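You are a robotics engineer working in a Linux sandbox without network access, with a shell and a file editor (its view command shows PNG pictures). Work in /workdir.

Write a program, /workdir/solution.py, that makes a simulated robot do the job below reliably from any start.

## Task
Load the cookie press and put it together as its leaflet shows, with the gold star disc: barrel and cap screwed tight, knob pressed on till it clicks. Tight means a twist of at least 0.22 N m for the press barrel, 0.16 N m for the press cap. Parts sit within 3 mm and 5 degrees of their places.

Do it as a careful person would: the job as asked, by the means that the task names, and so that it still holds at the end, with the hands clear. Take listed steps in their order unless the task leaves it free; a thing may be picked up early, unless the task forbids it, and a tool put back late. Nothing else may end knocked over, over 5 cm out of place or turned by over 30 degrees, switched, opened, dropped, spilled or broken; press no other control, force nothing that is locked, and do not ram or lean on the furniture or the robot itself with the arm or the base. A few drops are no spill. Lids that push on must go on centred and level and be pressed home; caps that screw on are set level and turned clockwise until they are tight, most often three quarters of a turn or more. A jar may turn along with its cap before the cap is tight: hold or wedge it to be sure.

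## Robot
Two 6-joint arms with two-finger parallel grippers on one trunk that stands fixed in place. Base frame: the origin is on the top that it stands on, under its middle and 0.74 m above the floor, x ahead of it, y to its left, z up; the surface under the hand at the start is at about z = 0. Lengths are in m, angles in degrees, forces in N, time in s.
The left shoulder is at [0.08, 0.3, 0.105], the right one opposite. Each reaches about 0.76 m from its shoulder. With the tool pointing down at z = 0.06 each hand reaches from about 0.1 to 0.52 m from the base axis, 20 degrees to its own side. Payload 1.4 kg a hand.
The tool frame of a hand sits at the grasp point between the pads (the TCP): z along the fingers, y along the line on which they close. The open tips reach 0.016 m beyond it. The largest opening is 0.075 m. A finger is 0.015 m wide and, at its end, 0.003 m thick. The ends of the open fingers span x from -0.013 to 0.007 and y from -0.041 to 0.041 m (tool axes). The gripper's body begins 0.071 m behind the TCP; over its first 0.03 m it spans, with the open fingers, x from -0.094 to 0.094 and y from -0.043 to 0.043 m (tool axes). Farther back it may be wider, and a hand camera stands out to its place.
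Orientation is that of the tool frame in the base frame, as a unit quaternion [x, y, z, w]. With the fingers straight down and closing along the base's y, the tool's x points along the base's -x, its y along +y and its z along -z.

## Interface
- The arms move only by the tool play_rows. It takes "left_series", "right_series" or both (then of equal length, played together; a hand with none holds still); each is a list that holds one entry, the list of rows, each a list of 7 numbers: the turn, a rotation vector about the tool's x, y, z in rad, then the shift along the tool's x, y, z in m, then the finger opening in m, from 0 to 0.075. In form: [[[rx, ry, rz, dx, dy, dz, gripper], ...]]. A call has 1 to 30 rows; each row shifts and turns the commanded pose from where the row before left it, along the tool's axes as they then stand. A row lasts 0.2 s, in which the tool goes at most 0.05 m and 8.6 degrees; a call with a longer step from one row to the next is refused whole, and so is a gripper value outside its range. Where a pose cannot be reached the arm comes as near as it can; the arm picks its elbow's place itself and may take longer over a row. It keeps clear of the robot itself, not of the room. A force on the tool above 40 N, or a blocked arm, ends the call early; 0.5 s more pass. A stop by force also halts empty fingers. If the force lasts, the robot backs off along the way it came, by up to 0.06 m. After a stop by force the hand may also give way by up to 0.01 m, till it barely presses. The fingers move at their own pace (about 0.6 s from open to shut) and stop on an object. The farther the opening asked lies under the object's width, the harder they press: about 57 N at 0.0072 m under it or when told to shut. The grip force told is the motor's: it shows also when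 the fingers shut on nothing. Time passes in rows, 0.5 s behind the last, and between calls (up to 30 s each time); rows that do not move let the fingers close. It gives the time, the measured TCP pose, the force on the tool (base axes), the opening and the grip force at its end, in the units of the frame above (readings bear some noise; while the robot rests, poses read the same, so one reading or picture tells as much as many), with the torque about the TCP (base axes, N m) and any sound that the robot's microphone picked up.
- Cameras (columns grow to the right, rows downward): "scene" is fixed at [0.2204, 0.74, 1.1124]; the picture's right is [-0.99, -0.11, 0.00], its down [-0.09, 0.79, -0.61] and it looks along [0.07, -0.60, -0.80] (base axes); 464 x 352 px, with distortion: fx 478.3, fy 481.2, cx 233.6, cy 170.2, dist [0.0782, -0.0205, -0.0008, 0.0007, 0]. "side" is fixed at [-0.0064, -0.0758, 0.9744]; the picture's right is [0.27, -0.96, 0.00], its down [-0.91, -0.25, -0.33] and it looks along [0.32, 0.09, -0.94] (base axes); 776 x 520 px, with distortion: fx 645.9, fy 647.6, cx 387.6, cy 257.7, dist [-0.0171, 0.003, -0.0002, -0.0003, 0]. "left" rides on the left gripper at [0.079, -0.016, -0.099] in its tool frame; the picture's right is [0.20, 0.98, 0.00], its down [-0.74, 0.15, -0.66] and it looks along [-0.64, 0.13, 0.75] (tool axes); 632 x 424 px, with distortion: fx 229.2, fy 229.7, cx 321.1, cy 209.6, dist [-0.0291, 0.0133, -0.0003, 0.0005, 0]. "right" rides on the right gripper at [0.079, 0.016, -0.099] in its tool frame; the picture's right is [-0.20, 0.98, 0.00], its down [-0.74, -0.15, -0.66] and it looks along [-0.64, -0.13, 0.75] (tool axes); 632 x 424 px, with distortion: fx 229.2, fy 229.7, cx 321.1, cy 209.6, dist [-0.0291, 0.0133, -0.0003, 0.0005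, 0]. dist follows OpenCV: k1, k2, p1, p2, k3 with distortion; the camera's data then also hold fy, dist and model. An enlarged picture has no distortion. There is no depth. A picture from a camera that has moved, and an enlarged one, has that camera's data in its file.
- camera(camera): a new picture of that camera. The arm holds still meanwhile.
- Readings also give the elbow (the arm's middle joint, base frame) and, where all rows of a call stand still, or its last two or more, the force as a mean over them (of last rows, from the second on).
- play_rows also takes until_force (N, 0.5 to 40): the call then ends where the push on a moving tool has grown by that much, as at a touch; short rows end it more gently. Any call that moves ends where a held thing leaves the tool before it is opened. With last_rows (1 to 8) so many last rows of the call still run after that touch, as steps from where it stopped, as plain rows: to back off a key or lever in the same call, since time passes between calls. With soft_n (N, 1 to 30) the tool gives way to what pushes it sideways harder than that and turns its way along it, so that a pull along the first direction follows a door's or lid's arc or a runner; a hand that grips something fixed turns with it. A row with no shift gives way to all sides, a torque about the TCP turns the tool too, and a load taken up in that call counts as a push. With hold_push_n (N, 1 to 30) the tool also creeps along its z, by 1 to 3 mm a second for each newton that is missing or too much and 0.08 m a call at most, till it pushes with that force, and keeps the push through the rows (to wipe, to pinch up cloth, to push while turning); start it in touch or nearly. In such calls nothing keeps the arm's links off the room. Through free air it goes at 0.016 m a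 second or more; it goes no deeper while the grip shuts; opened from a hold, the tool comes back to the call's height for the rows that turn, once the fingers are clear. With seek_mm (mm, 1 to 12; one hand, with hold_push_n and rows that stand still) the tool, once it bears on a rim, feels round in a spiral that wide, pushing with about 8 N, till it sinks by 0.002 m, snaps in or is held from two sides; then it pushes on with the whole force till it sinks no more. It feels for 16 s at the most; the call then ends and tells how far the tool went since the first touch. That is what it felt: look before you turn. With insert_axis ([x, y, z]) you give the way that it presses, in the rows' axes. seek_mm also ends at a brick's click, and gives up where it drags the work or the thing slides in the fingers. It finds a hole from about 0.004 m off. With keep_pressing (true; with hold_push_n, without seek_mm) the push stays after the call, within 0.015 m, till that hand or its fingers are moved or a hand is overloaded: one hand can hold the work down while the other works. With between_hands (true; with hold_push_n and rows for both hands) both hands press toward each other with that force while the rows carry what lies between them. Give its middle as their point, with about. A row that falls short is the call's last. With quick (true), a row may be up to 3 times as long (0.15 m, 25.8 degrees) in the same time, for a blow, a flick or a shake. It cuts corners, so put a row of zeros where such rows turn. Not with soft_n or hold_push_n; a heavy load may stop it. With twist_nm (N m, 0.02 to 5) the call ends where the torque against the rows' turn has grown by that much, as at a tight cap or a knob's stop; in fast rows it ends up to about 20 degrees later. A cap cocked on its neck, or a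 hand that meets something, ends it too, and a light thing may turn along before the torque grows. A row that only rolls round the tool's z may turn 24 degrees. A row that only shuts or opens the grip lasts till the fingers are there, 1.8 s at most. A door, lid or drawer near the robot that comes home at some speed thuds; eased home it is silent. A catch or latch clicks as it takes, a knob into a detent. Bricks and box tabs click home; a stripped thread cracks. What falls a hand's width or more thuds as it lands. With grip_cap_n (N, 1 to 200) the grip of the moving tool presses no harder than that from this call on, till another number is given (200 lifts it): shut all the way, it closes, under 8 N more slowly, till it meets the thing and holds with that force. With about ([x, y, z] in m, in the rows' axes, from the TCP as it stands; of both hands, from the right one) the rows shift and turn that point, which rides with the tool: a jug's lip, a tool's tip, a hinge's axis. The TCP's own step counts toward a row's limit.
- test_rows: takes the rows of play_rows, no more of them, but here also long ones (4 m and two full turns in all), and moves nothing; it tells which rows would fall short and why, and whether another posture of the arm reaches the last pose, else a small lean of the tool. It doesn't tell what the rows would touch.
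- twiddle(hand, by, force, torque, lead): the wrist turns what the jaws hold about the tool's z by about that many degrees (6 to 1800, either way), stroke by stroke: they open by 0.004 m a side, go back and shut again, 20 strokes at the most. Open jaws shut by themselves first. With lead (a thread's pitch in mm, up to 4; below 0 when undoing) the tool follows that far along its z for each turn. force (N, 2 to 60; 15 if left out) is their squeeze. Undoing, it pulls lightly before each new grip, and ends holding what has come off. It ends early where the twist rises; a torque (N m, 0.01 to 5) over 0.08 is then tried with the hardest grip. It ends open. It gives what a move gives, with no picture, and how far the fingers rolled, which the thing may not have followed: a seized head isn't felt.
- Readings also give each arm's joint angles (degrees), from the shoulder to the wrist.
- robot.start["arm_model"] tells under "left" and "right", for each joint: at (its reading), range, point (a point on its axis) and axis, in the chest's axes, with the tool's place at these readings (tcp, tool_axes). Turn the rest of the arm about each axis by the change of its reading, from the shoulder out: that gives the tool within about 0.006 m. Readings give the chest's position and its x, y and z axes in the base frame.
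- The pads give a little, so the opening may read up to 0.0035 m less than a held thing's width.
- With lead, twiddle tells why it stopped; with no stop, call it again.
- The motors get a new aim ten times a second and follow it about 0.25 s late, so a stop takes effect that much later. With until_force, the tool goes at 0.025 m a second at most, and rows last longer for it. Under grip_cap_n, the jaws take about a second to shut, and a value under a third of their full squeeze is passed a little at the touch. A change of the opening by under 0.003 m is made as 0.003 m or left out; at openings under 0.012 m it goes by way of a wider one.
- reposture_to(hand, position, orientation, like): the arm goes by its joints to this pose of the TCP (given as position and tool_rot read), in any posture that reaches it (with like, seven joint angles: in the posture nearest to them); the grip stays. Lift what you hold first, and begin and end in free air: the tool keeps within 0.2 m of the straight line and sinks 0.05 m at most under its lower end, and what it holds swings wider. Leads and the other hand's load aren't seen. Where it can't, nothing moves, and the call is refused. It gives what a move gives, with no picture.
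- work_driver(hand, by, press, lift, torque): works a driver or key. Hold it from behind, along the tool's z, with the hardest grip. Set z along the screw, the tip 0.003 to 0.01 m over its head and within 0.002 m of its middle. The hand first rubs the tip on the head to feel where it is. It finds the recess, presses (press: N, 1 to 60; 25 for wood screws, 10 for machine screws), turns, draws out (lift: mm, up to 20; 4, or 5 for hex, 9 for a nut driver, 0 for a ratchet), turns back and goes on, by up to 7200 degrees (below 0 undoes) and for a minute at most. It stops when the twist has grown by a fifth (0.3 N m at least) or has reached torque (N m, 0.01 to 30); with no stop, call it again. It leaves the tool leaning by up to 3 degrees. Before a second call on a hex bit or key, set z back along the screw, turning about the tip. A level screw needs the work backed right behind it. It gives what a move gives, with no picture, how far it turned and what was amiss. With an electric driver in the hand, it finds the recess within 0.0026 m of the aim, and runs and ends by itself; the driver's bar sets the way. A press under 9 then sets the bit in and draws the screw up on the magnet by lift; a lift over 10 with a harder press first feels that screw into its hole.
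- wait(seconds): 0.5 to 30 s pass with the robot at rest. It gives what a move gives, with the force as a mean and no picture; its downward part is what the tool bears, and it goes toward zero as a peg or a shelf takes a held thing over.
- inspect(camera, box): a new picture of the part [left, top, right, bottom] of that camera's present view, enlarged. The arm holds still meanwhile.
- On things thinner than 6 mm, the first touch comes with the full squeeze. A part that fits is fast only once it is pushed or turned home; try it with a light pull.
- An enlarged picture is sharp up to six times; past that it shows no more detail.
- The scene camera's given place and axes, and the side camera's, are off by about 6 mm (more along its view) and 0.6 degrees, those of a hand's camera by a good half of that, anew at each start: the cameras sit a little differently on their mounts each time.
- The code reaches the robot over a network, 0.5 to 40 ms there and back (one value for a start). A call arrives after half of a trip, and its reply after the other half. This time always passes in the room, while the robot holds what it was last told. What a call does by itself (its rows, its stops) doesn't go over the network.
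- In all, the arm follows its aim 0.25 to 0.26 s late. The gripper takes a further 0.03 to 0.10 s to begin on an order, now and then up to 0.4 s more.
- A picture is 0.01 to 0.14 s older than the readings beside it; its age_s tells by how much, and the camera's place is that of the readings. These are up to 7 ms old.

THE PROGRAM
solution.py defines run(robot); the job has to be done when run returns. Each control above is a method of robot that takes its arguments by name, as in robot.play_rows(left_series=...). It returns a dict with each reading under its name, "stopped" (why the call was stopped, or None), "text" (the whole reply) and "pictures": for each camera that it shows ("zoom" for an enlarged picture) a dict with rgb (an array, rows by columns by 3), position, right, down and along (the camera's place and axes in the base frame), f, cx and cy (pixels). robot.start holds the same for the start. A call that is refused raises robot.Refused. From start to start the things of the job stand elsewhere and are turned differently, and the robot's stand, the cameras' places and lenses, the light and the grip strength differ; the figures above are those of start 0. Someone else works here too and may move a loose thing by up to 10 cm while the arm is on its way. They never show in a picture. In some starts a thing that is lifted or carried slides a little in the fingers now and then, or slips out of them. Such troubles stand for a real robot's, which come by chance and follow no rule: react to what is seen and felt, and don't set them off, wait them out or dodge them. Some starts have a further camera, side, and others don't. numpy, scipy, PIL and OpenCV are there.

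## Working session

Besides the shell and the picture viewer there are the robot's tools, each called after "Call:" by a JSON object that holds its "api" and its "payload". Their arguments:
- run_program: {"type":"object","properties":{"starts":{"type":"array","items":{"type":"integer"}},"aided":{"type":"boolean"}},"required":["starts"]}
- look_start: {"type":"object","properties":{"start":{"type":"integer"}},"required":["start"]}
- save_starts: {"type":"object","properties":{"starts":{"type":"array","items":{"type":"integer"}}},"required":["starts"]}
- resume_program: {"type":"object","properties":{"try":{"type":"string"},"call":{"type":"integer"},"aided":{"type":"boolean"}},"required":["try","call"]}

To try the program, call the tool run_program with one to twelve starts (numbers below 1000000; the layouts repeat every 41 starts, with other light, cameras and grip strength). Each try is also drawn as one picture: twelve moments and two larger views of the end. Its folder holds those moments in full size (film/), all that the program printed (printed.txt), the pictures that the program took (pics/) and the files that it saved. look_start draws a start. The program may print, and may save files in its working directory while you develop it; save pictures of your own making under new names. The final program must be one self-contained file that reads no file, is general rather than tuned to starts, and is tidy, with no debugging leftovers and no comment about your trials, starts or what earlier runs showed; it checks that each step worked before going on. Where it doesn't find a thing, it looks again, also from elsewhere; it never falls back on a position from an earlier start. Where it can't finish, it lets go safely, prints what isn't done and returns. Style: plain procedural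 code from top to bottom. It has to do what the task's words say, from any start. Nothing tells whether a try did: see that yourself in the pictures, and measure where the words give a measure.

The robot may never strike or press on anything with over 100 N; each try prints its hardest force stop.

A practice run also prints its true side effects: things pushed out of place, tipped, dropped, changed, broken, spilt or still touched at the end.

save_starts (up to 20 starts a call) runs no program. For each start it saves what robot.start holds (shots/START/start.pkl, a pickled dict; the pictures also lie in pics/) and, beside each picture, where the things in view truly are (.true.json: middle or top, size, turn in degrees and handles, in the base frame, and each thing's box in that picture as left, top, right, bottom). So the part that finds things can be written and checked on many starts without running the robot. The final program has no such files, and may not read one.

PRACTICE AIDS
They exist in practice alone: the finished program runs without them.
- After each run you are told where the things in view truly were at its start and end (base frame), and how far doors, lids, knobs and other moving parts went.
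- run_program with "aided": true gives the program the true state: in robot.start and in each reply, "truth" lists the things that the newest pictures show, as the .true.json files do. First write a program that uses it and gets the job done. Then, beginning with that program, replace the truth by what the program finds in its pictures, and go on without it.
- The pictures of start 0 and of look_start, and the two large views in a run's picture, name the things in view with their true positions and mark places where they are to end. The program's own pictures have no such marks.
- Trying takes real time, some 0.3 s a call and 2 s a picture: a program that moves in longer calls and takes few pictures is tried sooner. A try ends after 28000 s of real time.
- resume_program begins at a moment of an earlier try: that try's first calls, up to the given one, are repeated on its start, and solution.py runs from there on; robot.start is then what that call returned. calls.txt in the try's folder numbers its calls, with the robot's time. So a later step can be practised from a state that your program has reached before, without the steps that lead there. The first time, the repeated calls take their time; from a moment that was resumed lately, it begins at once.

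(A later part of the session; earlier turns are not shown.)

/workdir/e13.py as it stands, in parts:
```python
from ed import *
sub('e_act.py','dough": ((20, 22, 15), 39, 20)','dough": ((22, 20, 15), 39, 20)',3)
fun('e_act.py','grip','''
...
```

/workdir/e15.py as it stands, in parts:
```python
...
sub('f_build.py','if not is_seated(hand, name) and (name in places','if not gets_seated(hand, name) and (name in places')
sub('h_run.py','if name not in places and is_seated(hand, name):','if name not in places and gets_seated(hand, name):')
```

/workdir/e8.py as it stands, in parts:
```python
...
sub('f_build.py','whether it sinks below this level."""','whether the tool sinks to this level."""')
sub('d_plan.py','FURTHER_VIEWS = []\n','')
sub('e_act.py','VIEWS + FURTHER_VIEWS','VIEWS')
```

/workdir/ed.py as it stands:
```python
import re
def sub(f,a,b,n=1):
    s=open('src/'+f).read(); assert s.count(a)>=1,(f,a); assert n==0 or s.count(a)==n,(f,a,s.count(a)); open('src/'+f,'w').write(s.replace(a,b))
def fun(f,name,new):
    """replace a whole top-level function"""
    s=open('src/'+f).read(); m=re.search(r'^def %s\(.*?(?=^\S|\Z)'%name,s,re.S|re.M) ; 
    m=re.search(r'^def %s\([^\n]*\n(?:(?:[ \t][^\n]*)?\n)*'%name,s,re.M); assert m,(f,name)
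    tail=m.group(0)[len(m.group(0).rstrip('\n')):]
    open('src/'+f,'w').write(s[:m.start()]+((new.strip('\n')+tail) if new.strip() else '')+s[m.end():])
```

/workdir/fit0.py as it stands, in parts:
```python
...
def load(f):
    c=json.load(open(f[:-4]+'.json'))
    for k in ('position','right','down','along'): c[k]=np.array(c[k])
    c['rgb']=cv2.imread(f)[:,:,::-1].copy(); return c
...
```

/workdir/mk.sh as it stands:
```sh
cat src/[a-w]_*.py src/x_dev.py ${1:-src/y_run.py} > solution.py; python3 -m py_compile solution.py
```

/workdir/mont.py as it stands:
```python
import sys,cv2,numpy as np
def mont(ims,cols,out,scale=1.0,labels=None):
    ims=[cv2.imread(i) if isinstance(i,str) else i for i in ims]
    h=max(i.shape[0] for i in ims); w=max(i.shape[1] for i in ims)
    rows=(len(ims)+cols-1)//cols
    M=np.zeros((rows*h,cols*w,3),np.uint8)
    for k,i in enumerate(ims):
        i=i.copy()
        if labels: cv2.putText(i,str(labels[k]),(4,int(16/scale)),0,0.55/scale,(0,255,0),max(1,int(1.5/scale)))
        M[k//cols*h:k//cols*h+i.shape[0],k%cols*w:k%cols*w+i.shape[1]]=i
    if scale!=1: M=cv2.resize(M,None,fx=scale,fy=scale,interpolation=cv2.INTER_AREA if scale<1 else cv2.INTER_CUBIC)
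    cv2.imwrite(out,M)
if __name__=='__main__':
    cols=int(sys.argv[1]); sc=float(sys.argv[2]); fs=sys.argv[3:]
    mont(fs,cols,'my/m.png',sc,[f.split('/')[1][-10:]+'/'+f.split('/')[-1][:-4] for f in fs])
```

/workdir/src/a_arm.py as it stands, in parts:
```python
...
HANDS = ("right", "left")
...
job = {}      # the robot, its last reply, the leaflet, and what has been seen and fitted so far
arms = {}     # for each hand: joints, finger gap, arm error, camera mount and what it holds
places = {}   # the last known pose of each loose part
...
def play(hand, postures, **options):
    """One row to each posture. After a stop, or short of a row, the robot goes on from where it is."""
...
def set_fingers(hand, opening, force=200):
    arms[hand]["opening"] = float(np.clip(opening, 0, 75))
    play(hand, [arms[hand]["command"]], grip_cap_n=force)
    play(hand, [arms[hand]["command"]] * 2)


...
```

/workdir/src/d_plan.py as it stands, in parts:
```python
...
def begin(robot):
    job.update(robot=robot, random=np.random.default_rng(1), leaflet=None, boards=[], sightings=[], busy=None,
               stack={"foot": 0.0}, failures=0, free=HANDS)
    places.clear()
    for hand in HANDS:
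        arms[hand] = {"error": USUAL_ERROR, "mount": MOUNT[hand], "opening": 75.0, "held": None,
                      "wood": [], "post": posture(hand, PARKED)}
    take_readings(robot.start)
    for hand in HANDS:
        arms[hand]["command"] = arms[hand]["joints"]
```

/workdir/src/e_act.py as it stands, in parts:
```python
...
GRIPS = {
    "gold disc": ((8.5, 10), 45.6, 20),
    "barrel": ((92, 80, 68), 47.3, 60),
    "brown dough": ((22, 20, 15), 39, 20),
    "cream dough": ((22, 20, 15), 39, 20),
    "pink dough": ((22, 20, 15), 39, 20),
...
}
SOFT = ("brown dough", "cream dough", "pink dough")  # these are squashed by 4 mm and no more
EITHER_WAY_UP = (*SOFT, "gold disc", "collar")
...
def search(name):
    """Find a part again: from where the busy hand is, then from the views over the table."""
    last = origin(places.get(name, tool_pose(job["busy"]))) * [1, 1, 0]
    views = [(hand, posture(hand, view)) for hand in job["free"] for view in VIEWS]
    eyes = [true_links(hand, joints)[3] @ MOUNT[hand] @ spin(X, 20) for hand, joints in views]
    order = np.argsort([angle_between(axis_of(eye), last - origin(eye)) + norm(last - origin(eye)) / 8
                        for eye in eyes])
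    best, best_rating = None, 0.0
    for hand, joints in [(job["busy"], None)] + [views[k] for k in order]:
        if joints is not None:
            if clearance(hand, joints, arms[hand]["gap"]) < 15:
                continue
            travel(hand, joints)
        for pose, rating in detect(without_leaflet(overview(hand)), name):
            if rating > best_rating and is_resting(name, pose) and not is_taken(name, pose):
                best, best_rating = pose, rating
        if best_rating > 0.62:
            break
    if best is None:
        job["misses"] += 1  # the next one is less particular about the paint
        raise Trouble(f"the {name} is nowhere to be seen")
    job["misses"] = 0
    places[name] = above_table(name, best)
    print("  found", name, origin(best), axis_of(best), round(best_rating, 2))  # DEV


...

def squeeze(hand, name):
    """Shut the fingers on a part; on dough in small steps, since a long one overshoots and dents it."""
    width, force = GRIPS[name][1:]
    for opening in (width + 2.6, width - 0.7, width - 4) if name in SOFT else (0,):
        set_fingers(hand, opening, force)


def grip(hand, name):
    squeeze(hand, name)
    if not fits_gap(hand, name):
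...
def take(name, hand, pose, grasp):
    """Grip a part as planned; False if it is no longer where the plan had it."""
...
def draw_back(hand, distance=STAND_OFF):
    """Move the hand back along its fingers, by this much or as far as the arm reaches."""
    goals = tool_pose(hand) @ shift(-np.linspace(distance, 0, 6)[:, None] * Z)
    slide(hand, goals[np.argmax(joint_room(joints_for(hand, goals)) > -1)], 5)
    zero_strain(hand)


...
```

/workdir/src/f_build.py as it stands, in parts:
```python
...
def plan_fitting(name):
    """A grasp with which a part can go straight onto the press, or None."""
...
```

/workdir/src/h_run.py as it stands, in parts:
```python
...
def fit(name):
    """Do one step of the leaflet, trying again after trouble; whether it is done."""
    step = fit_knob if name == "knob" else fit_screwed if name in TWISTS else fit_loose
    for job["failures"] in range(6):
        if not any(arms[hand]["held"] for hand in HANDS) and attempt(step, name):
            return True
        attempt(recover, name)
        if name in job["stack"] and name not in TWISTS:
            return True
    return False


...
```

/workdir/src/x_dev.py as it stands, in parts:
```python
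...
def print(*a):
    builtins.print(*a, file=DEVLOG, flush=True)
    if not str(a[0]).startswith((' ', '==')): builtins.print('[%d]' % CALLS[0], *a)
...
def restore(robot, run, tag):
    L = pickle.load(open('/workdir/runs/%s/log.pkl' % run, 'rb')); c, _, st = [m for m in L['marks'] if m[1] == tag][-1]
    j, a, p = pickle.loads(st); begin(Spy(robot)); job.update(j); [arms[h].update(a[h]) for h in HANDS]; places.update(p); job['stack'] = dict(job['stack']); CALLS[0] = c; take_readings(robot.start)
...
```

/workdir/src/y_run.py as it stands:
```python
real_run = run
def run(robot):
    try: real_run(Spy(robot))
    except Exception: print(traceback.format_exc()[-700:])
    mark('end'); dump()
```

```bash
cd /workdir && python3 - <<'E'
from ed import *
sub('d_plan.py','failures=0, free=HANDS)','failures=0, misses=0, free=HANDS)')
sub('h_run.py','''    for job["failures"] in range(6):''','''    job["misses"] = 0
    for job["failures"] in range(6):''')
sub('e_act.py','''    job["misses"] = 0
    places[name] = above''','''    job["misses"] = 0
    places[name] = above''')
E
grep -n "== call" runs/044_start27/dev.txt | head -4
cat > x_exp.py <<'E'
def run(robot):
    try:
        restore(robot, '044_start27', 'barrel')
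        global grip
        grip = lambda hand, name: None
        def one(o, rows=1, **kw):
            t = job['reply']['time']; arms[hand]['opening'] = float(o)
            s = play(hand, [arms[hand]['command']] * rows, **kw); r = job['reply']
            return round(arms[hand]['gap'], 1), r[hand + '_grasp_force'], int(bool(s)), round(r['time'] - t, 1)
        for name, (steps, cap, follow, n) in zip(SOFT, VARIANTS):
            hand, pose, grasp = plan_fitting(name)
            take(name, hand, pose, grasp)
            one(46); W = []; G = []; flags = 0; bad = 0
            for k in range(n):
                L = [one(o, grip_cap_n=cap) for o in steps]
                o = steps[-1] if follow is None else max(steps[-1], L[-1][0] + follow)
                L += [one(o, 2), one(o, 1)]
                W.append(L[-1][0] + (L[-1][1] + L[-2][1]) / 2 / 0.8); G.append(L[-1][0]); flags += any(l[2] for l in L)
                print('  ', name, k, '%.1f' % W[-1], L)
                one(46)
                if len(W) > 2 and max(W[-3:]) < 37.4: break
            builtins.print(name, steps, cap, follow, 'closings', len(W), 'flags', flags, 'gap %.1f..%.1f' % (min(G), max(G)), 'widths', np.round([np.mean(W[k:k + 10]) for k in range(0, len(W), 10)], 1), 'last', np.round(W[-5:], 1))
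            set_fingers(hand, 57); draw_back(hand)
    except Exception: builtins.print(traceback.format_exc()[-900:])
VARIANTS = [((38.3, 35), 20, 0.3, 110), ((38.3, 35), 8, None, 110), ((38.3, 35), 2, None, 110)]
E
sh mk.sh x_exp.py
```

```text
1:== call 132 surveyed cpu 48
20:== call 185 gold disc cpu 53
52:== call 362 barrel cpu 66
69:== call 400 brown dough cpu 70
```

Call:
{"api": "resume_program", "payload": {"try": "044_start27", "call": 362}}

```text
start 27: the program ran to its end; ended at 637 s after 287 calls; force stops 0; side effects: press vanilla broken; press berry broken; picture: runs/058_start27/film.png
truly, at the start (base frame, m): cookie press foot middle [0.342, -0.05, 0.017], turned -55.0 degrees; gold star disc middle [0.292, 0.121, 0.02], turned -91.0 degrees; brown dough round middle [0.233, 0.262, 0.017], turned 171.0 degrees; cream dough round middle [0.331, 0.205, 0.022], turned 27.0 degrees; pink dough round middle [0.304, 0.288, 0.012], turned -84.0 degrees; press plunger middle [0.454, -0.296, 0.042], turned -106.0 degrees; orange stop collar middle [0.3, -0.28, 0.017], turned -90.0 degrees; press barrel middle [0.215, -0.097, 0.029], turned 96.0 degrees; press cap middle [0.349, -0.194, 0.018], turned -135.0 degrees; plunger knob middle [0.207, -0.339, 0.015], turned 43.0 degrees; press parts board middle [0.305, -0.23, 0.005], turned -90.0 degrees; black cross disc middle [0.374, 0.12, 0.02], turned -91.0 degrees; dough board middle [0.293, 0.161, 0.009], turned -91.0 degrees; silver sun disc middle [0.21, 0.122, 0.02], turned -91.0 degrees; cookie press leaflet middle [0.559, -0.006, 0.133], turned -87.0 degrees
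truly, at the end (base frame, m): cookie press foot middle [0.344, -0.046, 0.017], turned -70.0 degrees; gold star disc middle [0.344, -0.045, 0.022], turned -127.0 degrees; brown dough round middle [0.234, 0.262, 0.017], turned 168.0 degrees; cream dough round middle [0.332, 0.205, 0.022], turned 28.0 degrees; pink dough round middle [0.304, 0.287, 0.012], turned -82.0 degrees; press plunger middle [0.454, -0.296, 0.042], turned -106.0 degrees; orange stop collar middle [0.3, -0.28, 0.017], turned -90.0 degrees; press barrel middle [0.344, -0.046, 0.076], turned -128.0 degrees; press cap middle [0.349, -0.194, 0.018], turned -135.0 degrees; plunger knob middle [0.207, -0.339, 0.015], turned 43.0 degrees; dough board middle [0.293, 0.16, 0.009], turned -91.0 degrees; silver sun disc middle [0.21, 0.121, 0.02], turned -91.0 degrees; black cross disc middle [0.374, 0.119, 0.02], turned -91.0 degrees; press parts board middle [0.305, -0.23, 0.005], turned -90.0 degrees; cookie press leaflet middle [0.559, -0.006, 0.133], turned -87.0 degrees
truly, parts that move: white pizza box right side turns from 90 (shut) to 0 (open) degrees: 0 at the start, 0 to 0 on the way, 0 at the end
brown dough (38.3, 35) 20 0.3 closings 38 flags 36 gap 33.6..35.1 widths [38.5 38.7 38.5 37.3] last [36.9 37.5 37.3 37.2 37.3]
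cream dough (38.3, 35) 8 None closings 4 flags 2 gap 34.2..36.0 widths [36.8] last [39.3 36.  36.  36.1]
pink dough (38.3, 35) 2 None closings 7 flags 4 gap 33.9..36.5 widths [37.5] last [38.3 38.3 35.9 36.  36.4]
```

```bash
cd /workdir && grep "dough [0-9]" runs/058_start27/dev.txt | sed 's/ dough//; s/np.float64//g' | awk 'NR<5 || NR>26' | cut -c1-140; python3 - <<'E'
from off import *
L=pickle.load(open('runs/058_start27/log.pkl','rb'))
print([p[3]['stopped'] for p in L['plays'] if p[3]['stopped']][0]); print([p[3]['text'] for p in L['plays'] if p[3]['stopped']][0][:1500])
E
```

```text
  see brown 0.76 [-2.32  0.32  0.74] 0.5
  see brown 0.74 [ 0.23 -0.42  0.01] 0.0
   brown 0 38.4 [(40.3, 0.1, 0, 0.9), (33.9, 3.1, 1, 0.9), (33.9, 3.3, 0, 0.9), (33.9, 3.9, 0, 0.7)]
   brown 1 38.2 [(40.0, 0.1, 0, 1.0), (35.1, 2.6, 1, 1.0), (35.1, 2.7, 0, 1.0), (35.1, 2.2, 0, 0.7)]
   brown 24 38.8 [(40.0, 0.0, 0, 0.9), (33.9, 3.6, 1, 1.0), (33.9, 4.3, 0, 0.9), (33.9, 3.5, 0, 0.8)]
   brown 25 38.4 [(38.6, 0.3, 0, 0.9), (34.5, 3.3, 1, 0.8), (34.5, 3.1, 0, 1.0), (34.5, 3.1, 0, 0.7)]
   brown 26 39.0 [(37.4, 0.9, 0, 1.7), (35.1, 3.1, 1, 0.9), (35.1, 3.3, 0, 0.9), (35.1, 2.9, 0, 0.8)]
   brown 27 38.8 [(40.0, 0.1, 0, 0.9), (33.9, 4.0, 1, 0.9), (33.9, 3.6, 0, 0.9), (33.9, 4.2, 0, 0.7)]
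   brown 28 38.2 [(40.0, 0.2, 0, 0.9), (35.1, 3.0, 1, 1.0), (35.1, 2.3, 0, 1.0), (35.1, 2.7, 0, 0.7)]
   brown 29 37.7 [(35.7, 37.9, 0, 0.9), (35.1, 1.5, 0, 1.5), (35.1, 2.2, 0, 0.9), (35.1, 1.9, 0, 0.7)]
   brown 30 37.1 [(40.0, 0.1, 0, 0.9), (34.8, 1.4, 0, 0.7), (34.8, 1.9, 1, 0.5), (34.8, 1.8, 0, 0.7)]
   brown 31 37.7 [(40.3, 0.0, 0, 0.9), (35.1, 1.9, 1, 1.0), (35.1, 2.1, 0, 0.9), (35.1, 2.1, 0, 0.8)]
   brown 32 37.5 [(40.6, 0.0, 0, 0.9), (35.1, 1.5, 1, 1.0), (35.1, 2.1, 0, 0.9), (35.1, 1.7, 0, 0.8)]
   brown 33 36.9 [(37.1, 0.3, 0, 1.5), (34.5, 1.8, 0, 0.7), (34.5, 1.8, 0, 0.9), (34.5, 2.0, 0, 0.7)]
   brown 34 37.5 [(39.7, 0.1, 0, 1.0), (33.6, 2.8, 1, 1.0), (33.6, 2.8, 0, 0.9), (33.6, 3.4, 0, 0.7)]
   brown 35 37.3 [(39.7, 0.1, 0, 1.1), (34.8, 1.6, 1, 1.1), (34.8, 2.3, 0, 0.9), (34.8, 1.7, 0, 0.7)]
   brown 36 37.2 [(40.0, 0.0, 0, 0.9), (34.8, 1.8, 1, 1.1), (34.8, 1.9, 0, 0.9), (34.8, 2.0, 0, 0.7)]
   brown 37 37.3 [(40.0, 0.1, 0, 0.9), (34.8, 2.1, 1, 1.1), (34.8, 1.7, 0, 0.9), (34.8, 2.3, 0, 0.7)]
  see cream 0.8 [-1.76 -1.22  1.5 ] 0.4
  see cream 0.78 [-0.64 -0.82 -0.  ] 0.1
   cream 0 39.3 [(38.9, 0.0, 0, 0.9), (34.2, 2.8, 1, 0.9), (34.2, 4.2, 0, 0.9), (34.2, 3.9, 0, 0.7)]
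   cream 1 36.0 [(39.1, 0.2, 0, 1.0), (35.1, 0.7, 1, 0.9), (35.1, 1.0, 0, 0.9), (35.1, 0.5, 0, 0.7)]
   cream 2 36.0 [(38.0, 0.1, 0, 0.9), (33.9, 1.1, 0, 0.7), (34.2, 1.5, 0, 0.9), (34.2, 1.3, 0, 0.7)]
   cream 3 36.1 [(39.1, 0.1, 0, 1.0), (36.0, 0.0, 0, 0.7), (36.0, 0.1, 0, 0.9), (36.0, 0.1, 0, 0.7)]
  see pink 0.86 [-1.   -2.28  0.61] 0.4
  see pink 0.86 [-0.05 -0.84  0.22] 0.1
   pink 0 38.8 [(37.4, 0.7, 0, 0.9), (33.9, 3.4, 1, 0.7), (33.9, 4.0, 0, 0.9), (33.9, 3.8, 0, 0.7)]
   pink 1 38.6 [(37.4, 1.3, 0, 1.0), (33.9, 3.9, 1, 0.7), (33.9, 4.0, 0, 0.9), (33.9, 3.5, 0, 0.7)]
   pink 2 38.3 [(36.5, 2.5, 0, 0.9), (36.2, 1.8, 0, 0.8), (36.2, 1.5, 0, 0.9), (36.2, 1.9, 0, 0.7)]
   pink 3 38.3 [(36.8, 3.7, 0, 0.9), (36.5, 2.0, 0, 0.7), (36.5, 1.2, 0, 1.0), (36.5, 1.7, 0, 0.7)]
   pink 4 35.9 [(37.7, 1.3, 0, 0.9), (35.4, 0.2, 1, 1.8), (35.1, 0.1, 0, 1.5), (35.1, 1.2, 0, 0.7)]
   pink 5 36.0 [(36.2, 0.1, 0, 0.9), (32.5, 2.3, 0, 0.8), (34.8, 1.9, 0, 1.5), (34.8, 0.1, 0, 0.7)]
   pink 6 36.4 [(38.9, 0.1, 0, 0.9), (34.8, 0.4, 1, 1.2), (35.1, 1.2, 0, 0.9), (35.1, 0.8, 0, 0.7)]Traceback (most recent call last):
  File "<stdin>", line 2, in <module>
FileNotFoundError: [Errno 2] No such file or directory: 'runs/058_start27/log.pkl'
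```

```bash
cd /workdir && python3 - <<'E'
from ed import *
fun('e_act.py','squeeze','''def squeeze(hand, name):
    """Shut the fingers on a part. They can overshoot far enough to dent dough, so on that they close
    by small steps and only till it just bears on them."""
    width, force = GRIPS[name][1:]
    for opening in width - np.array([-1.0, 2.3, -0.2, 3.1]) if name in SOFT else (0,):
        set_fingers(hand, opening, force)
        if opening < width and job["reply"][hand + "_grasp_force"] > 0.6:
            break
''')
sub('e_act.py','''  # these are squashed by 4 mm and no more''','')
E
cat > x_exp.py <<'E'
def run(robot):
    try:
        restore(robot, '044_start27', 'barrel')
        global grip
        grip = lambda hand, name: None
        for name in SOFT:
            hand, pose, grasp = plan_fitting(name)
            take(name, hand, pose, grasp)
            W = []; G = []; F = []; again = 0
            for k in range(45):
                squeeze(hand, name); f = job['reply'][hand + '_grasp_force']; again += arms[hand]['opening'] < 36.3
                play(hand, [arms[hand]['command']]); f = (f + job['reply'][hand + '_grasp_force']) / 2
                G.append(arms[hand]['gap']); F.append(f); W.append(G[-1] + f / 0.8)
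                arms[hand]['opening'] = 57; play(hand, [arms[hand]['command']], grip_cap_n=200)
            builtins.print(name, 'again', again, 'gap', np.percentile(G, [0, 10, 50, 90, 100]), 'force', np.percentile(F, [0, 10, 50, 90, 100]), 'widths', np.round([np.mean(W[k:k + 5]) for k in range(0, len(W), 5)], 1))
            set_fingers(hand, 57); draw_back(hand)
    except Exception: builtins.print(traceback.format_exc()[-900:])
E
sh mk.sh x_exp.py
```

```text
(no output)
```

Call:
{"api": "resume_program", "payload": {"try": "044_start27", "call": 362}}

```text
start 27: the program ran to its end; ended at 1566 s after 1184 calls; force stops 0; side effects: press berry broken; picture: runs/059_start27/film.png
truly, at the start (base frame, m): cookie press foot middle [0.342, -0.05, 0.017], turned -55.0 degrees; gold star disc middle [0.292, 0.121, 0.02], turned -91.0 degrees; brown dough round middle [0.233, 0.262, 0.017], turned 171.0 degrees; cream dough round middle [0.331, 0.205, 0.022], turned 27.0 degrees; pink dough round middle [0.304, 0.288, 0.012], turned -84.0 degrees; press plunger middle [0.454, -0.296, 0.042], turned -106.0 degrees; orange stop collar middle [0.3, -0.28, 0.017], turned -90.0 degrees; press barrel middle [0.215, -0.097, 0.029], turned 96.0 degrees; press cap middle [0.349, -0.194, 0.018], turned -135.0 degrees; plunger knob middle [0.207, -0.339, 0.015], turned 43.0 degrees; press parts board middle [0.305, -0.23, 0.005], turned -90.0 degrees; black cross disc middle [0.374, 0.12, 0.02], turned -91.0 degrees; dough board middle [0.293, 0.161, 0.009], turned -91.0 degrees; silver sun disc middle [0.21, 0.122, 0.02], turned -91.0 degrees; cookie press leaflet middle [0.559, -0.006, 0.133], turned -87.0 degrees
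truly, at the end (base frame, m): cookie press foot middle [0.344, -0.046, 0.017], turned -70.0 degrees; gold star disc middle [0.344, -0.045, 0.022], turned -127.0 degrees; brown dough round middle [0.233, 0.263, 0.017], turned 173.0 degrees; cream dough round middle [0.334, 0.202, 0.022], turned 29.0 degrees; pink dough round middle [0.305, 0.286, 0.012], turned -85.0 degrees; press plunger middle [0.454, -0.296, 0.042], turned -106.0 degrees; orange stop collar middle [0.3, -0.28, 0.017], turned -90.0 degrees; press barrel middle [0.344, -0.046, 0.076], turned -128.0 degrees; press cap middle [0.349, -0.194, 0.018], turned -135.0 degrees; plunger knob middle [0.207, -0.339, 0.015], turned 43.0 degrees; dough board middle [0.293, 0.16, 0.009], turned -91.0 degrees; silver sun disc middle [0.211, 0.121, 0.02], turned -91.0 degrees; black cross disc middle [0.374, 0.119, 0.02], turned -91.0 degrees; press parts board middle [0.305, -0.23, 0.005], turned -90.0 degrees; cookie press leaflet middle [0.559, -0.006, 0.133], turned -87.0 degrees
brown dough again 33 gap [35.1 35.4 36.2 36.5 36.8] force [0.   0.   0.4  1.69 2.35] widths [38.  37.7 36.5 36.6 36.3 36.8 36.4 37.  36.7]
cream dough again 23 gap [34.2  34.32 36.   36.5  37.1 ] force [0.1  0.45 0.75 1.58 2.15] widths [36.9 36.8 36.7 37.  36.7 36.9 37.1 36.9 36.6]
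pink dough again 28 gap [34.2 35.4 36.  36.8 37.1] force [0.   0.07 0.6  2.13 2.6 ] widths [38.4 37.4 36.9 36.8 36.6 36.6 36.6 36.7 36.9]
```

```bash
cd /workdir && ls runs/059_start27; sed -n '380,400p' runs/059_start27/calls.txt | cut -c1-200
```

```text
calls.txt
dev.txt
film
film.png
pics
printed.txt
solution.py
380 392.3 s play_rows
381 393.3 s play_rows
382 394.5 s play_rows
383 395.4 s play_rows
384 396.1 s play_rows
385 397.0 s play_rows
386 398.7 s play_rows
387 399.7 s play_rows
388 400.4 s play_rows
389 401.3 s play_rows
390 402.0 s play_rows
391 402.9 s play_rows
392 404.4 s play_rows
393 405.4 s play_rows
394 406.6 s play_rows
395 407.5 s play_rows
396 408.2 s play_rows
397 409.1 s play_rows
398 410.7 s play_rows
399 411.6 s play_rows
400 412.8 s play_rows
```

```bash
cd /workdir && cat > x_exp.py <<'E'
def run(robot):
    try:
        restore(robot, '044_start27', 'barrel')
        global grip, play
        grip = lambda hand, name: None
        L = []; real = play
        def play(hand, postures, **kw):
            t = job['reply']['time']; s = real(hand, postures, **kw); r = job['reply']
            L.append('%.1f/%.1f%s(%.1f)' % (arms[hand]['gap'], r[hand + '_grasp_force'], '!' * bool(s), r['time'] - t)); return s
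        for name in SOFT:
            hand, pose, grasp = plan_fitting(name)
            take(name, hand, pose, grasp)
            for k in range((45, 5, 0)[SOFT.index(name)]):
                L.clear(); squeeze(hand, name); play(hand, [arms[hand]['command']])
                print('  >', name[:2], k, ' '.join(L))
                arms[hand]['opening'] = 57; play(hand, [arms[hand]['command']], grip_cap_n=200)
            set_fingers(hand, 57); draw_back(hand)
    except Exception: builtins.print(traceback.format_exc()[-900:])
E
sh mk.sh x_exp.py
```

```text
(no output)
```

Call:
{"api": "resume_program", "payload": {"try": "044_start27", "call": 362}}

```text
start 27: the program ran to its end; ended at 867 s after 488 calls; force stops 0; side effects: none; picture: runs/060_start27/film.png
truly, at the start (base frame, m): cookie press foot middle [0.342, -0.05, 0.017], turned -55.0 degrees; gold star disc middle [0.292, 0.121, 0.02], turned -91.0 degrees; brown dough round middle [0.233, 0.262, 0.017], turned 171.0 degrees; cream dough round middle [0.331, 0.205, 0.022], turned 27.0 degrees; pink dough round middle [0.304, 0.288, 0.012], turned -84.0 degrees; press plunger middle [0.454, -0.296, 0.042], turned -106.0 degrees; orange stop collar middle [0.3, -0.28, 0.017], turned -90.0 degrees; press barrel middle [0.215, -0.097, 0.029], turned 96.0 degrees; press cap middle [0.349, -0.194, 0.018], turned -135.0 degrees; plunger knob middle [0.207, -0.339, 0.015], turned 43.0 degrees; press parts board middle [0.305, -0.23, 0.005], turned -90.0 degrees; black cross disc middle [0.374, 0.12, 0.02], turned -91.0 degrees; dough board middle [0.293, 0.161, 0.009], turned -91.0 degrees; silver sun disc middle [0.21, 0.122, 0.02], turned -91.0 degrees; cookie press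 leaflet middle [0.559, -0.006, 0.133], turned -87.0 degrees
truly, at the end (base frame, m): cookie press foot middle [0.344, -0.046, 0.017], turned -70.0 degrees; gold star disc middle [0.344, -0.045, 0.022], turned -127.0 degrees; brown dough round middle [0.233, 0.263, 0.017], turned 171.0 degrees; cream dough round middle [0.332, 0.205, 0.022], turned 27.0 degrees; pink dough round middle [0.304, 0.288, 0.012], turned -84.0 degrees; press plunger middle [0.454, -0.296, 0.042], turned -106.0 degrees; orange stop collar middle [0.3, -0.28, 0.017], turned -90.0 degrees; press barrel middle [0.344, -0.046, 0.076], turned -128.0 degrees; press cap middle [0.349, -0.194, 0.018], turned -135.0 degrees; plunger knob middle [0.207, -0.339, 0.015], turned 43.0 degrees; dough board middle [0.293, 0.161, 0.009], turned -91.0 degrees; silver sun disc middle [0.21, 0.121, 0.02], turned -91.0 degrees; black cross disc middle [0.374, 0.12, 0.02], turned -91.0 degrees; press parts board middle [0.305, -0.23, 0.005], turned -90.0 degrees; cookie press leaflet middle [0.559, -0.006, 0.133], turned -87.0 degrees
```

```bash
cd /workdir && grep ">" runs/060_start27/dev.txt | awk 'NR<=14 || NR>45' | cut -c1-200
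```

```text
  > br 0 39.7/0.0(1.5) 39.7/0.1(0.9) 37.1/0.0(1.2) 37.1/0.1(0.9) 40.3/0.0(1.3) 40.3/0.0(0.9) 35.7/0.1(0.9) 35.7/0.6(0.9) 35.7/0.4(0.7)
  > br 1 41.8/0.1(1.5) 38.9/0.1(0.9) 36.0/0.6(0.7) 36.0/0.5(0.9) 38.9/0.0(1.2) 38.9/0.0(0.9) 36.0/1.2(0.8) 36.0/0.3(0.9) 36.0/0.4(0.7)
  > br 2 42.0/0.1(1.5) 39.1/0.1(0.9) 36.2/1.0(1.3) 36.2/0.7(0.9) 36.2/0.2(0.7)
  > br 3 42.3/0.1(1.5) 39.1/0.0(0.9) 36.2/0.3(1.3) 36.2/0.8(0.9) 36.2/0.4(0.7)
  > br 4 40.9/0.2(1.7) 40.9/0.1(0.9) 38.0/0.0(0.9) 38.0/0.1(1.0) 38.0/0.1(0.7) 38.0/0.0(0.9) 35.1/0.6(0.7) 35.1/0.8(0.9) 35.1/0.9(0.7)
  > br 5 42.3/0.1(1.6) 39.1/0.1(0.9) 36.2/0.6(1.2) 36.2/0.6(0.9) 39.1/0.0(1.3) 39.1/0.1(0.9) 36.2/0.5(0.7) 36.2/0.3(0.9) 36.2/0.4(0.7)
  > br 6 42.3/0.1(1.5) 39.4/0.1(1.0) 36.5/0.1(0.7) 36.5/0.1(0.9) 39.4/0.0(0.7) 39.4/0.0(0.9) 35.4/0.4(1.3) 35.4/0.6(0.9) 35.4/0.0(0.7)
  > br 7 41.5/0.1(1.5) 41.5/0.1(0.9) 35.7/0.8(1.4) 35.7/0.7(1.0) 35.7/0.2(0.7)
  > br 8 38.9/0.1(2.1) 38.9/0.1(0.9) 36.0/0.2(1.3) 36.0/0.4(0.9) 39.1/0.1(0.7) 39.1/0.0(0.9) 36.0/0.1(1.2) 36.0/0.5(1.0) 36.0/1.1(0.7)
  > br 9 42.6/0.0(1.5) 39.4/0.1(0.9) 36.5/0.2(1.2) 36.5/0.0(0.9) 39.4/0.1(1.3) 39.4/0.1(0.9) 35.7/0.5(0.7) 35.4/0.0(0.9) 35.4/0.4(0.7)
  > br 10 41.8/0.0(1.5) 41.8/0.0(0.9) 38.6/0.1(0.7) 35.7/0.7(0.9) 35.7/0.4(0.7)
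  > br 11 41.8/0.1(1.6) 38.9/0.0(0.9) 36.0/1.2(1.2) 36.0/0.6(0.9) 38.9/0.0(1.2) 38.9/0.0(0.9) 36.0/0.2(1.3) 36.0/0.7(0.9) 36.0/0.9(0.7)
  > br 12 42.0/0.0(1.5) 39.1/0.1(0.9) 36.2/0.2(0.8) 36.2/0.6(0.9) 39.1/0.1(0.7) 39.1/0.1(0.9) 36.2/0.2(1.2) 36.2/0.5(1.0) 36.2/0.0(0.7)
  > br 13 40.0/0.0(1.9) 40.0/0.0(0.9) 36.8/0.1(1.2) 36.8/0.0(0.9) 40.0/0.0(1.3) 40.0/0.0(0.9) 36.8/0.1(0.7) 36.8/0.0(0.9) 36.8/0.1(0.7)
  > cr 0 38.9/0.0(1.7) 38.9/0.0(1.0) 36.2/2.0(1.2) 36.2/1.4(0.9) 36.2/1.2(0.7)
  > cr 1 42.3/0.0(1.6) 39.4/0.1(0.9) 36.5/1.5!(0.9) 36.5/1.6(0.9) 36.5/1.3(0.7)
  > cr 2 42.3/0.1(1.5) 39.1/0.0(0.9) 36.5/1.0(0.8) 36.5/1.1(0.9) 36.5/0.9(0.7)
  > cr 3 40.9/0.2(1.7) 40.9/0.1(0.9) 35.7/2.2(1.2) 35.7/2.5(0.9) 35.7/2.0(0.7)
  > cr 4 41.8/0.1(1.5) 41.8/0.1(0.9) 36.0/1.7(1.2) 36.0/1.7(0.9) 36.0/1.6(0.7)
```

```bash
cd /workdir && cat > x_exp.py <<'E'
def run(robot):
    try:
        restore(robot, '044_start27', 'barrel')
        global grip, play
        grip = lambda hand, name: None
        L = []; real = play; F = []
        def play(hand, postures, **kw):
            t = job['reply']['time']; s = real(hand, postures, **kw); r = job['reply']; F.append(r[hand + '_grasp_force'])
            L.append('%.1f/%.1f%s(%.1f)' % (arms[hand]['gap'], F[-1], '!' * bool(s), r['time'] - t)); return s
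        def still(o, rows=1, **kw):
            arms[hand]['opening'] = float(o); play(hand, [arms[hand]['command']] * rows, **kw)
        def moving(o, rows=2, **kw):
            arms[hand]['opening'] = float(o); c = arms[hand]['command']
            play(hand, [c + np.array([0, 0, 0, 0, 0, 0.3]) * (k % 2 == 0) + np.array([0.08, 0, 0, 0, 0, 0]) * (k % 2 == 0) for k in range(rows)], **kw)
        def A(w): still(w - 2.3, grip_cap_n=20); still(w - 2.3, 2); moving(w - 2.3); moving(w - 2.3)
        def B(w): still(w - 1.5, grip_cap_n=200); still(w - 1.5, 2); moving(w - 1.5); moving(w - 1.5)
        def C(w): moving(w - 2, 6, grip_cap_n=200); moving(w - 2); moving(w - 2)
        for name, close in zip(SOFT, (A, B, C)):
            hand, pose, grasp = plan_fitting(name)
            take(name, hand, pose, grasp)
            w = 38.7; W = []; G = []; rows = []; events = []
            for k in range(60):
                L.clear(); close(w); f = np.mean(F[-2:]); g = arms[hand]['gap']; est = g + f / 0.8
                print('  >', name[:2], k, 'w %.1f est %.1f' % (w, est), ' '.join(L)); G.append(g - w)
                if est < w - 1.0: events.append((k, round(w - est, 1))); w = est if f > 0.3 else g - 0.5
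                elif f > 0.4: w += 0.3 * (est - w)
                still(57, grip_cap_n=200)
                if w < 31: break
            builtins.print(name, close.__name__, 'closings', k + 1, 'w %.1f' % w, 'gap-w', np.percentile(G, [0, 10, 50, 90, 100]), 'events', [(a, float(b)) for a, b in events])
            set_fingers(hand, 57); draw_back(hand)
    except Exception: builtins.print(traceback.format_exc()[-900:])
E
sh mk.sh x_exp.py
```

```text
(no output)
```

Call:
{"api": "resume_program", "payload": {"try": "044_start27", "call": 362}}

```text
start 27: the program ran to its end; ended at 1182 s after 786 calls; force stops 0; side effects: press cocoa broken; press vanilla broken; picture: runs/061_start27/film.png
truly, at the start (base frame, m): cookie press foot middle [0.342, -0.05, 0.017], turned -55.0 degrees; gold star disc middle [0.292, 0.121, 0.02], turned -91.0 degrees; brown dough round middle [0.233, 0.262, 0.017], turned 171.0 degrees; cream dough round middle [0.331, 0.205, 0.022], turned 27.0 degrees; pink dough round middle [0.304, 0.288, 0.012], turned -84.0 degrees; press plunger middle [0.454, -0.296, 0.042], turned -106.0 degrees; orange stop collar middle [0.3, -0.28, 0.017], turned -90.0 degrees; press barrel middle [0.215, -0.097, 0.029], turned 96.0 degrees; press cap middle [0.349, -0.194, 0.018], turned -135.0 degrees; plunger knob middle [0.207, -0.339, 0.015], turned 43.0 degrees; press parts board middle [0.305, -0.23, 0.005], turned -90.0 degrees; black cross disc middle [0.374, 0.12, 0.02], turned -91.0 degrees; dough board middle [0.293, 0.161, 0.009], turned -91.0 degrees; silver sun disc middle [0.21, 0.122, 0.02], turned -91.0 degrees; cookie press leaflet middle [0.559, -0.006, 0.133], turned -87.0 degrees
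truly, at the end (base frame, m): cookie press foot middle [0.344, -0.046, 0.017], turned -70.0 degrees; gold star disc middle [0.344, -0.045, 0.022], turned -127.0 degrees; brown dough round middle [0.232, 0.267, 0.012], turned 173.0 degrees; cream dough round middle [0.337, 0.2, 0.022], turned 29.0 degrees; pink dough round middle [0.305, 0.291, 0.012], turned -83.0 degrees; press plunger middle [0.454, -0.296, 0.042], turned -106.0 degrees; orange stop collar middle [0.3, -0.28, 0.017], turned -90.0 degrees; press barrel middle [0.344, -0.046, 0.076], turned -128.0 degrees; press cap middle [0.349, -0.194, 0.018], turned -135.0 degrees; plunger knob middle [0.207, -0.339, 0.015], turned 43.0 degrees; dough board middle [0.293, 0.16, 0.009], turned -91.0 degrees; silver sun disc middle [0.211, 0.121, 0.02], turned -91.0 degrees; black cross disc middle [0.375, 0.119, 0.02], turned -91.0 degrees; press parts board middle [0.305, -0.23, 0.005], turned -90.0 degrees; cookie press leaflet middle [0.559, -0.006, 0.133], turned -87.0 degrees
brown dough A closings 42 w 30.8 gap-w [-3.39 -3.21 -2.84 -2.34 -1.74] events [(2, 1.7), (4, 1.1), (7, 1.6), (40, 1.3), (41, 1.3)]
cream dough B closings 60 w 31.5 gap-w [-3.32 -3.16 -1.74 -1.32 -1.07] events [(7, 1.0), (10, 1.0), (13, 1.6), (31, 1.1)]
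pink dough C closings 60 w 38.4 gap-w [-3.61 -3.5  -2.99 -2.74 -2.15] events []
```

```bash
cd /workdir && grep "> br" runs/061_start27/dev.txt | head -9 | cut -c1-150;  grep "> cr" runs/061_start27/dev.txt | head -15 | tail -10| cut -c1-150; grep "> pi" runs/061_start27/dev.txt | awk 'NR%5==0' | cut -c1-150
```

```text
  > br 0 w 38.7 est 38.0 36.2/1.7!(2.0) 36.2/1.8(1.0) 36.2/1.6(0.9) 36.2/1.3(0.9)
  > br 1 w 38.5 est 38.0 35.1/2.1!(1.9) 35.1/2.4(0.9) 35.1/2.6(1.0) 35.1/2.1(0.9)
  > br 2 w 38.4 est 36.7 34.8/4.4!(2.0) 35.7/0.0(0.9) 36.0/0.7(1.0) 36.0/0.4(0.9)
  > br 3 w 36.7 est 35.7 36.2/0.0(1.9) 33.6/1.4(0.9) 33.6/1.4(0.9) 33.6/2.0(1.0)
  > br 4 w 36.4 est 35.3 36.5/0.1(1.9) 33.9/1.2(0.9) 33.9/1.6(0.9) 33.9/0.7(0.9)
  > br 5 w 35.3 est 36.2 31.9/3.0!(2.1) 32.2/2.8(1.0) 32.2/2.8(0.9) 32.2/3.6(0.9)
  > br 6 w 35.6 est 34.7 33.1/0.1!(2.2) 33.1/0.4(1.0) 33.3/1.3(0.9) 33.3/1.0(0.9)
  > br 7 w 35.3 est 33.7 33.6/0.1(2.1) 33.6/0.0(0.9) 33.6/0.1(1.0) 33.6/0.1(0.9)
  > br 8 w 33.1 est 32.9 30.7/2.4!(2.4) 30.7/2.3(0.9) 30.7/1.7(1.0) 30.7/1.8(0.9)
  > cr 5 w 38.5 est 37.7 37.4/0.0(5.5) 37.4/0.2(0.9) 37.4/0.2(0.9) 37.4/0.3(0.9)
  > cr 6 w 38.5 est 37.6 37.4/0.1(5.6) 37.4/0.0(0.9) 37.4/0.3(0.9) 37.4/0.0(0.9)
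  > cr 7 w 38.5 est 37.5 37.4/0.3(0.9) 37.4/0.3(1.0) 37.4/0.0(0.9) 37.4/0.1(0.9)
  > cr 8 w 36.9 est 37.0 33.9/2.6(1.3) 33.9/2.3(0.9) 33.9/2.7(1.0) 33.9/2.2(0.9)
  > cr 9 w 36.9 est 36.5 35.1/1.2(0.9) 35.1/1.3(0.9) 35.1/1.1(0.9) 35.1/1.2(0.9)
  > cr 10 w 36.8 est 35.8 35.1/0.1!(1.0) 35.1/0.7(0.9) 35.1/0.6(0.9) 35.1/0.5(1.0)
  > cr 11 w 35.8 est 35.8 33.1/2.2(1.1) 33.1/2.4(0.9) 33.1/2.5(0.9) 33.1/1.8(0.9)
  > cr 12 w 35.8 est 36.0 34.2/1.3!(1.0) 34.2/0.9(0.9) 34.2/1.3(1.0) 34.2/1.6(0.9)
  > cr 13 w 35.9 est 34.3 34.8/0.6!(0.8) 34.8/0.4(1.0) 33.9/0.2(1.4) 33.9/0.4(0.9)
  > cr 14 w 34.3 est 34.9 31.3/2.1!(1.1) 31.3/2.9(0.9) 31.6/2.3(0.9) 31.6/2.9(0.9)
  > pi 4 w 38.4 est 38.9 35.1/2.4!(1.0) 35.1/2.7(0.9) 35.1/3.4(0.9)
  > pi 9 w 38.3 est 38.7 34.5/2.7!(1.0) 34.8/2.9(0.9) 34.8/3.4(0.9)
  > pi 14 w 38.2 est 38.2 36.0/1.7!(1.1) 36.0/1.6(0.9) 36.0/2.0(0.9)
  > pi 19 w 38.0 est 39.1 34.5/3.0!(1.0) 34.5/3.5(0.9) 34.5/3.8(0.9)
  > pi 24 w 38.5 est 38.3 35.4/1.9!(1.0) 35.4/2.3(0.9) 35.4/2.4(0.9)
  > pi 29 w 38.3 est 38.6 35.1/2.5!(1.0) 35.1/2.4(0.9) 35.1/3.2(0.9)
  > pi 34 w 38.3 est 38.0 35.4/2.3!(1.0) 35.4/2.1(0.9) 35.4/2.0(1.0)
  > pi 39 w 38.3 est 37.8 36.0/1.5!(1.1) 36.0/1.8(0.9) 36.0/1.1(0.9)
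  > pi 44 w 38.4 est 38.5 36.2/1.4!(0.9) 36.2/2.1(1.0) 36.2/1.6(0.9)
  > pi 49 w 38.4 est 38.2 34.8/2.2!(1.0) 34.8/3.0(0.9) 34.8/2.5(0.9)
  > pi 54 w 38.4 est 38.1 35.4/1.5!(0.9) 35.4/2.4(0.9) 35.4/2.0(0.9)
  > pi 59 w 38.5 est 38.2 35.4/1.9!(0.9) 35.4/2.5(1.0) 35.4/2.0(0.9)
```

```bash
cd /workdir && sed -i 's/zip(SOFT, (A, B, C))/zip(SOFT, (C, C, C))/; s/range(60)/range(70)/' x_exp.py && sh mk.sh x_exp.py
```

```text
(no output)
```

Call:
{"api": "resume_program", "payload": {"try": "044_start27", "call": 362}}

```text
start 27: the program ran to its end; ended at 970 s after 616 calls; force stops 0; side effects: press cocoa broken; press vanilla broken; picture: runs/062_start27/film.png
truly, at the start (base frame, m): cookie press foot middle [0.342, -0.05, 0.017], turned -55.0 degrees; gold star disc middle [0.292, 0.121, 0.02], turned -91.0 degrees; brown dough round middle [0.233, 0.262, 0.017], turned 171.0 degrees; cream dough round middle [0.331, 0.205, 0.022], turned 27.0 degrees; pink dough round middle [0.304, 0.288, 0.012], turned -84.0 degrees; press plunger middle [0.454, -0.296, 0.042], turned -106.0 degrees; orange stop collar middle [0.3, -0.28, 0.017], turned -90.0 degrees; press barrel middle [0.215, -0.097, 0.029], turned 96.0 degrees; press cap middle [0.349, -0.194, 0.018], turned -135.0 degrees; plunger knob middle [0.207, -0.339, 0.015], turned 43.0 degrees; press parts board middle [0.305, -0.23, 0.005], turned -90.0 degrees; black cross disc middle [0.374, 0.12, 0.02], turned -91.0 degrees; dough board middle [0.293, 0.161, 0.009], turned -91.0 degrees; silver sun disc middle [0.21, 0.122, 0.02], turned -91.0 degrees; cookie press leaflet middle [0.559, -0.006, 0.133], turned -87.0 degrees
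truly, at the end (base frame, m): cookie press foot middle [0.344, -0.046, 0.017], turned -70.0 degrees; gold star disc middle [0.344, -0.045, 0.022], turned -127.0 degrees; brown dough round middle [0.233, 0.265, 0.017], turned 172.0 degrees; cream dough round middle [0.338, 0.205, 0.022], turned 29.0 degrees; pink dough round middle [0.306, 0.295, 0.012], turned -83.0 degrees; press plunger middle [0.454, -0.296, 0.042], turned -106.0 degrees; orange stop collar middle [0.3, -0.28, 0.017], turned -90.0 degrees; press barrel middle [0.344, -0.046, 0.076], turned -128.0 degrees; press cap middle [0.349, -0.194, 0.018], turned -135.0 degrees; plunger knob middle [0.207, -0.339, 0.015], turned 43.0 degrees; dough board middle [0.293, 0.16, 0.009], turned -91.0 degrees; silver sun disc middle [0.211, 0.121, 0.02], turned -91.0 degrees; black cross disc middle [0.374, 0.12, 0.02], turned -91.0 degrees; press parts board middle [0.305, -0.23, 0.005], turned -90.0 degrees; cookie press leaflet middle [0.559, -0.006, 0.133], turned -87.0 degrees
brown dough C closings 19 w 30.8 gap-w [-3.65 -3.39 -2.5  -1.9  -1.11] events [(1, 2.2), (6, 1.6), (12, 1.4), (18, 1.0)]
cream dough C closings 55 w 30.9 gap-w [-3.68 -3.34 -2.92 -1.96 -1.62] events [(3, 1.3), (20, 1.8), (25, 1.2), (27, 1.3)]
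pink dough C closings 70 w 37.2 gap-w [-3.65 -3.38 -2.98 -2.13 -1.57] events [(14, 1.1)]
```

```bash
cd /workdir && grep "> br" runs/062_start27/dev.txt | cut -c1-150;  grep "> cr" runs/062_start27/dev.txt | awk 'NR==4||NR==21||NR==26||NR==28' | cut -c1-150; grep "> pi" runs/062_start27/dev.txt | awk 'NR==15' | cut -c1-150
```

```text
  > br 0 w 38.7 est 38.0 35.4/2.3(1.7) 35.4/2.0(1.0) 35.4/2.2(0.9)
  > br 1 w 38.5 est 36.3 36.0/0.0(1.7) 36.0/0.3(0.9) 36.0/0.2(0.9)
  > br 2 w 35.5 est 35.7 33.3/2.4!(0.9) 33.3/2.1(1.0) 33.3/1.7(0.9)
  > br 3 w 35.6 est 36.0 31.9/3.7(1.7) 31.9/3.1(0.9) 31.9/3.5(0.9)
  > br 4 w 35.7 est 36.0 32.2/2.6!(1.0) 32.5/3.0(0.9) 32.5/2.6(1.0)
  > br 5 w 35.8 est 36.0 33.6/2.2!(1.0) 33.6/1.9(0.9) 33.6/1.9(0.9)
  > br 6 w 35.8 est 34.3 33.1/3.3!(0.9) 33.9/0.1(0.9) 33.9/0.5(1.0)
  > br 7 w 33.4 est 33.9 30.2/2.8!(1.0) 30.4/2.7(0.9) 30.4/2.9(0.9)
  > br 8 w 33.5 est 34.1 30.7/2.0!(1.0) 30.7/2.4(0.9) 30.7/3.0(0.9)
  > br 9 w 33.7 est 33.5 30.7/2.4!(0.9) 30.7/2.3(0.9) 30.7/2.1(0.9)
  > br 10 w 33.6 est 33.8 30.2/2.7!(0.9) 30.2/3.0(1.0) 30.2/2.7(0.9)
  > br 11 w 33.7 est 33.4 31.6/1.2!(1.0) 31.6/1.5(0.9) 31.6/1.4(0.9)
  > br 12 w 33.6 est 32.2 31.3/0.9!(1.0) 31.6/0.2(1.0) 31.6/0.8(0.9)
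  > br 13 w 32.2 est 31.8 29.0/2.1!(0.9) 29.0/2.3(0.9) 29.0/2.1(0.9)
  > br 14 w 32.1 est 32.3 28.7/2.6!(1.0) 28.7/2.6(0.9) 28.7/3.1(1.0)
  > br 15 w 32.1 est 31.9 29.9/1.3!(1.0) 29.9/1.9(0.9) 29.9/1.3(0.9)
  > br 16 w 32.1 est 31.2 30.2/0.1!(1.6) 30.2/1.0(0.9) 30.2/0.6(0.9)
  > br 17 w 31.8 est 30.8 30.7/0.9(2.2) 30.7/0.1(0.9) 30.7/0.1(0.9)
  > br 18 w 31.8 est 30.8 29.9/1.3(1.7) 29.9/0.7(1.0) 29.9/0.7(0.9)
  > cr 3 w 38.4 est 37.1 36.2/0.0!(0.8) 36.2/0.3(0.9) 36.2/1.1(1.0)
  > cr 20 w 37.1 est 35.3 35.7/0.0!(1.0) 35.7/0.0(0.9) 35.1/0.3(1.4)
  > cr 25 w 35.0 est 33.8 31.3/2.8(1.8) 31.3/1.7(0.9) 31.3/2.3(0.9)
  > cr 27 w 33.8 est 32.5 32.2/0.0!(0.9) 31.9/0.2(1.5) 31.9/0.8(0.9)
  > pi 14 w 37.9 est 36.8 34.5/2.1!(1.5) 34.5/2.0(0.9) 34.5/1.6(0.9)
```

```bash
cd /workdir && python3 - <<'E'
s=open('x_exp.py').read()
a=s.index("        def A(w)"); b=s.index("        for name, close")
s=s[:a]+'''        def A(w): still(w + 2.6, grip_cap_n=200); still(w - 1.0); still(w - 1.0, 2); moving(w - 1.0); moving(w - 1.0)
        def B(w): still(w + 2.1, grip_cap_n=200); still(w - 1.5); still(w - 1.5, 2); moving(w - 1.5); moving(w - 1.5)
        def C(w): still(w - 1.0, grip_cap_n=200); still(w - 1.0, 2); moving(w - 1.0); moving(w - 1.0)
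'''+s[b:]
s=s.replace('(C, C, C)','(A, B, C)').replace('range(70)','range(60)').replace("f = np.mean(F[-2:])","f = np.mean(F[-3:])").replace('w = 38.7;','w = 38.6;')
s=s.replace("if est < w - 1.0: events.append((k, round(w - est, 1))); w = est if f > 0.3 else g - 0.5","if est < w - 0.8 or f < 0.2 and g < w - 0.6: events.append((k, round(w - est, 1))); w = est if f > 0.3 else g - 0.3")
s=s.replace("'events', [","'force', np.percentile(W, [0, 10, 50, 90, 100]), 'events', [").replace("G.append(g - w)","G.append(g - w); W.append(f)")
open('x_exp.py','w').write(s)
E
sh mk.sh x_exp.py
```

```text
(no output)
```

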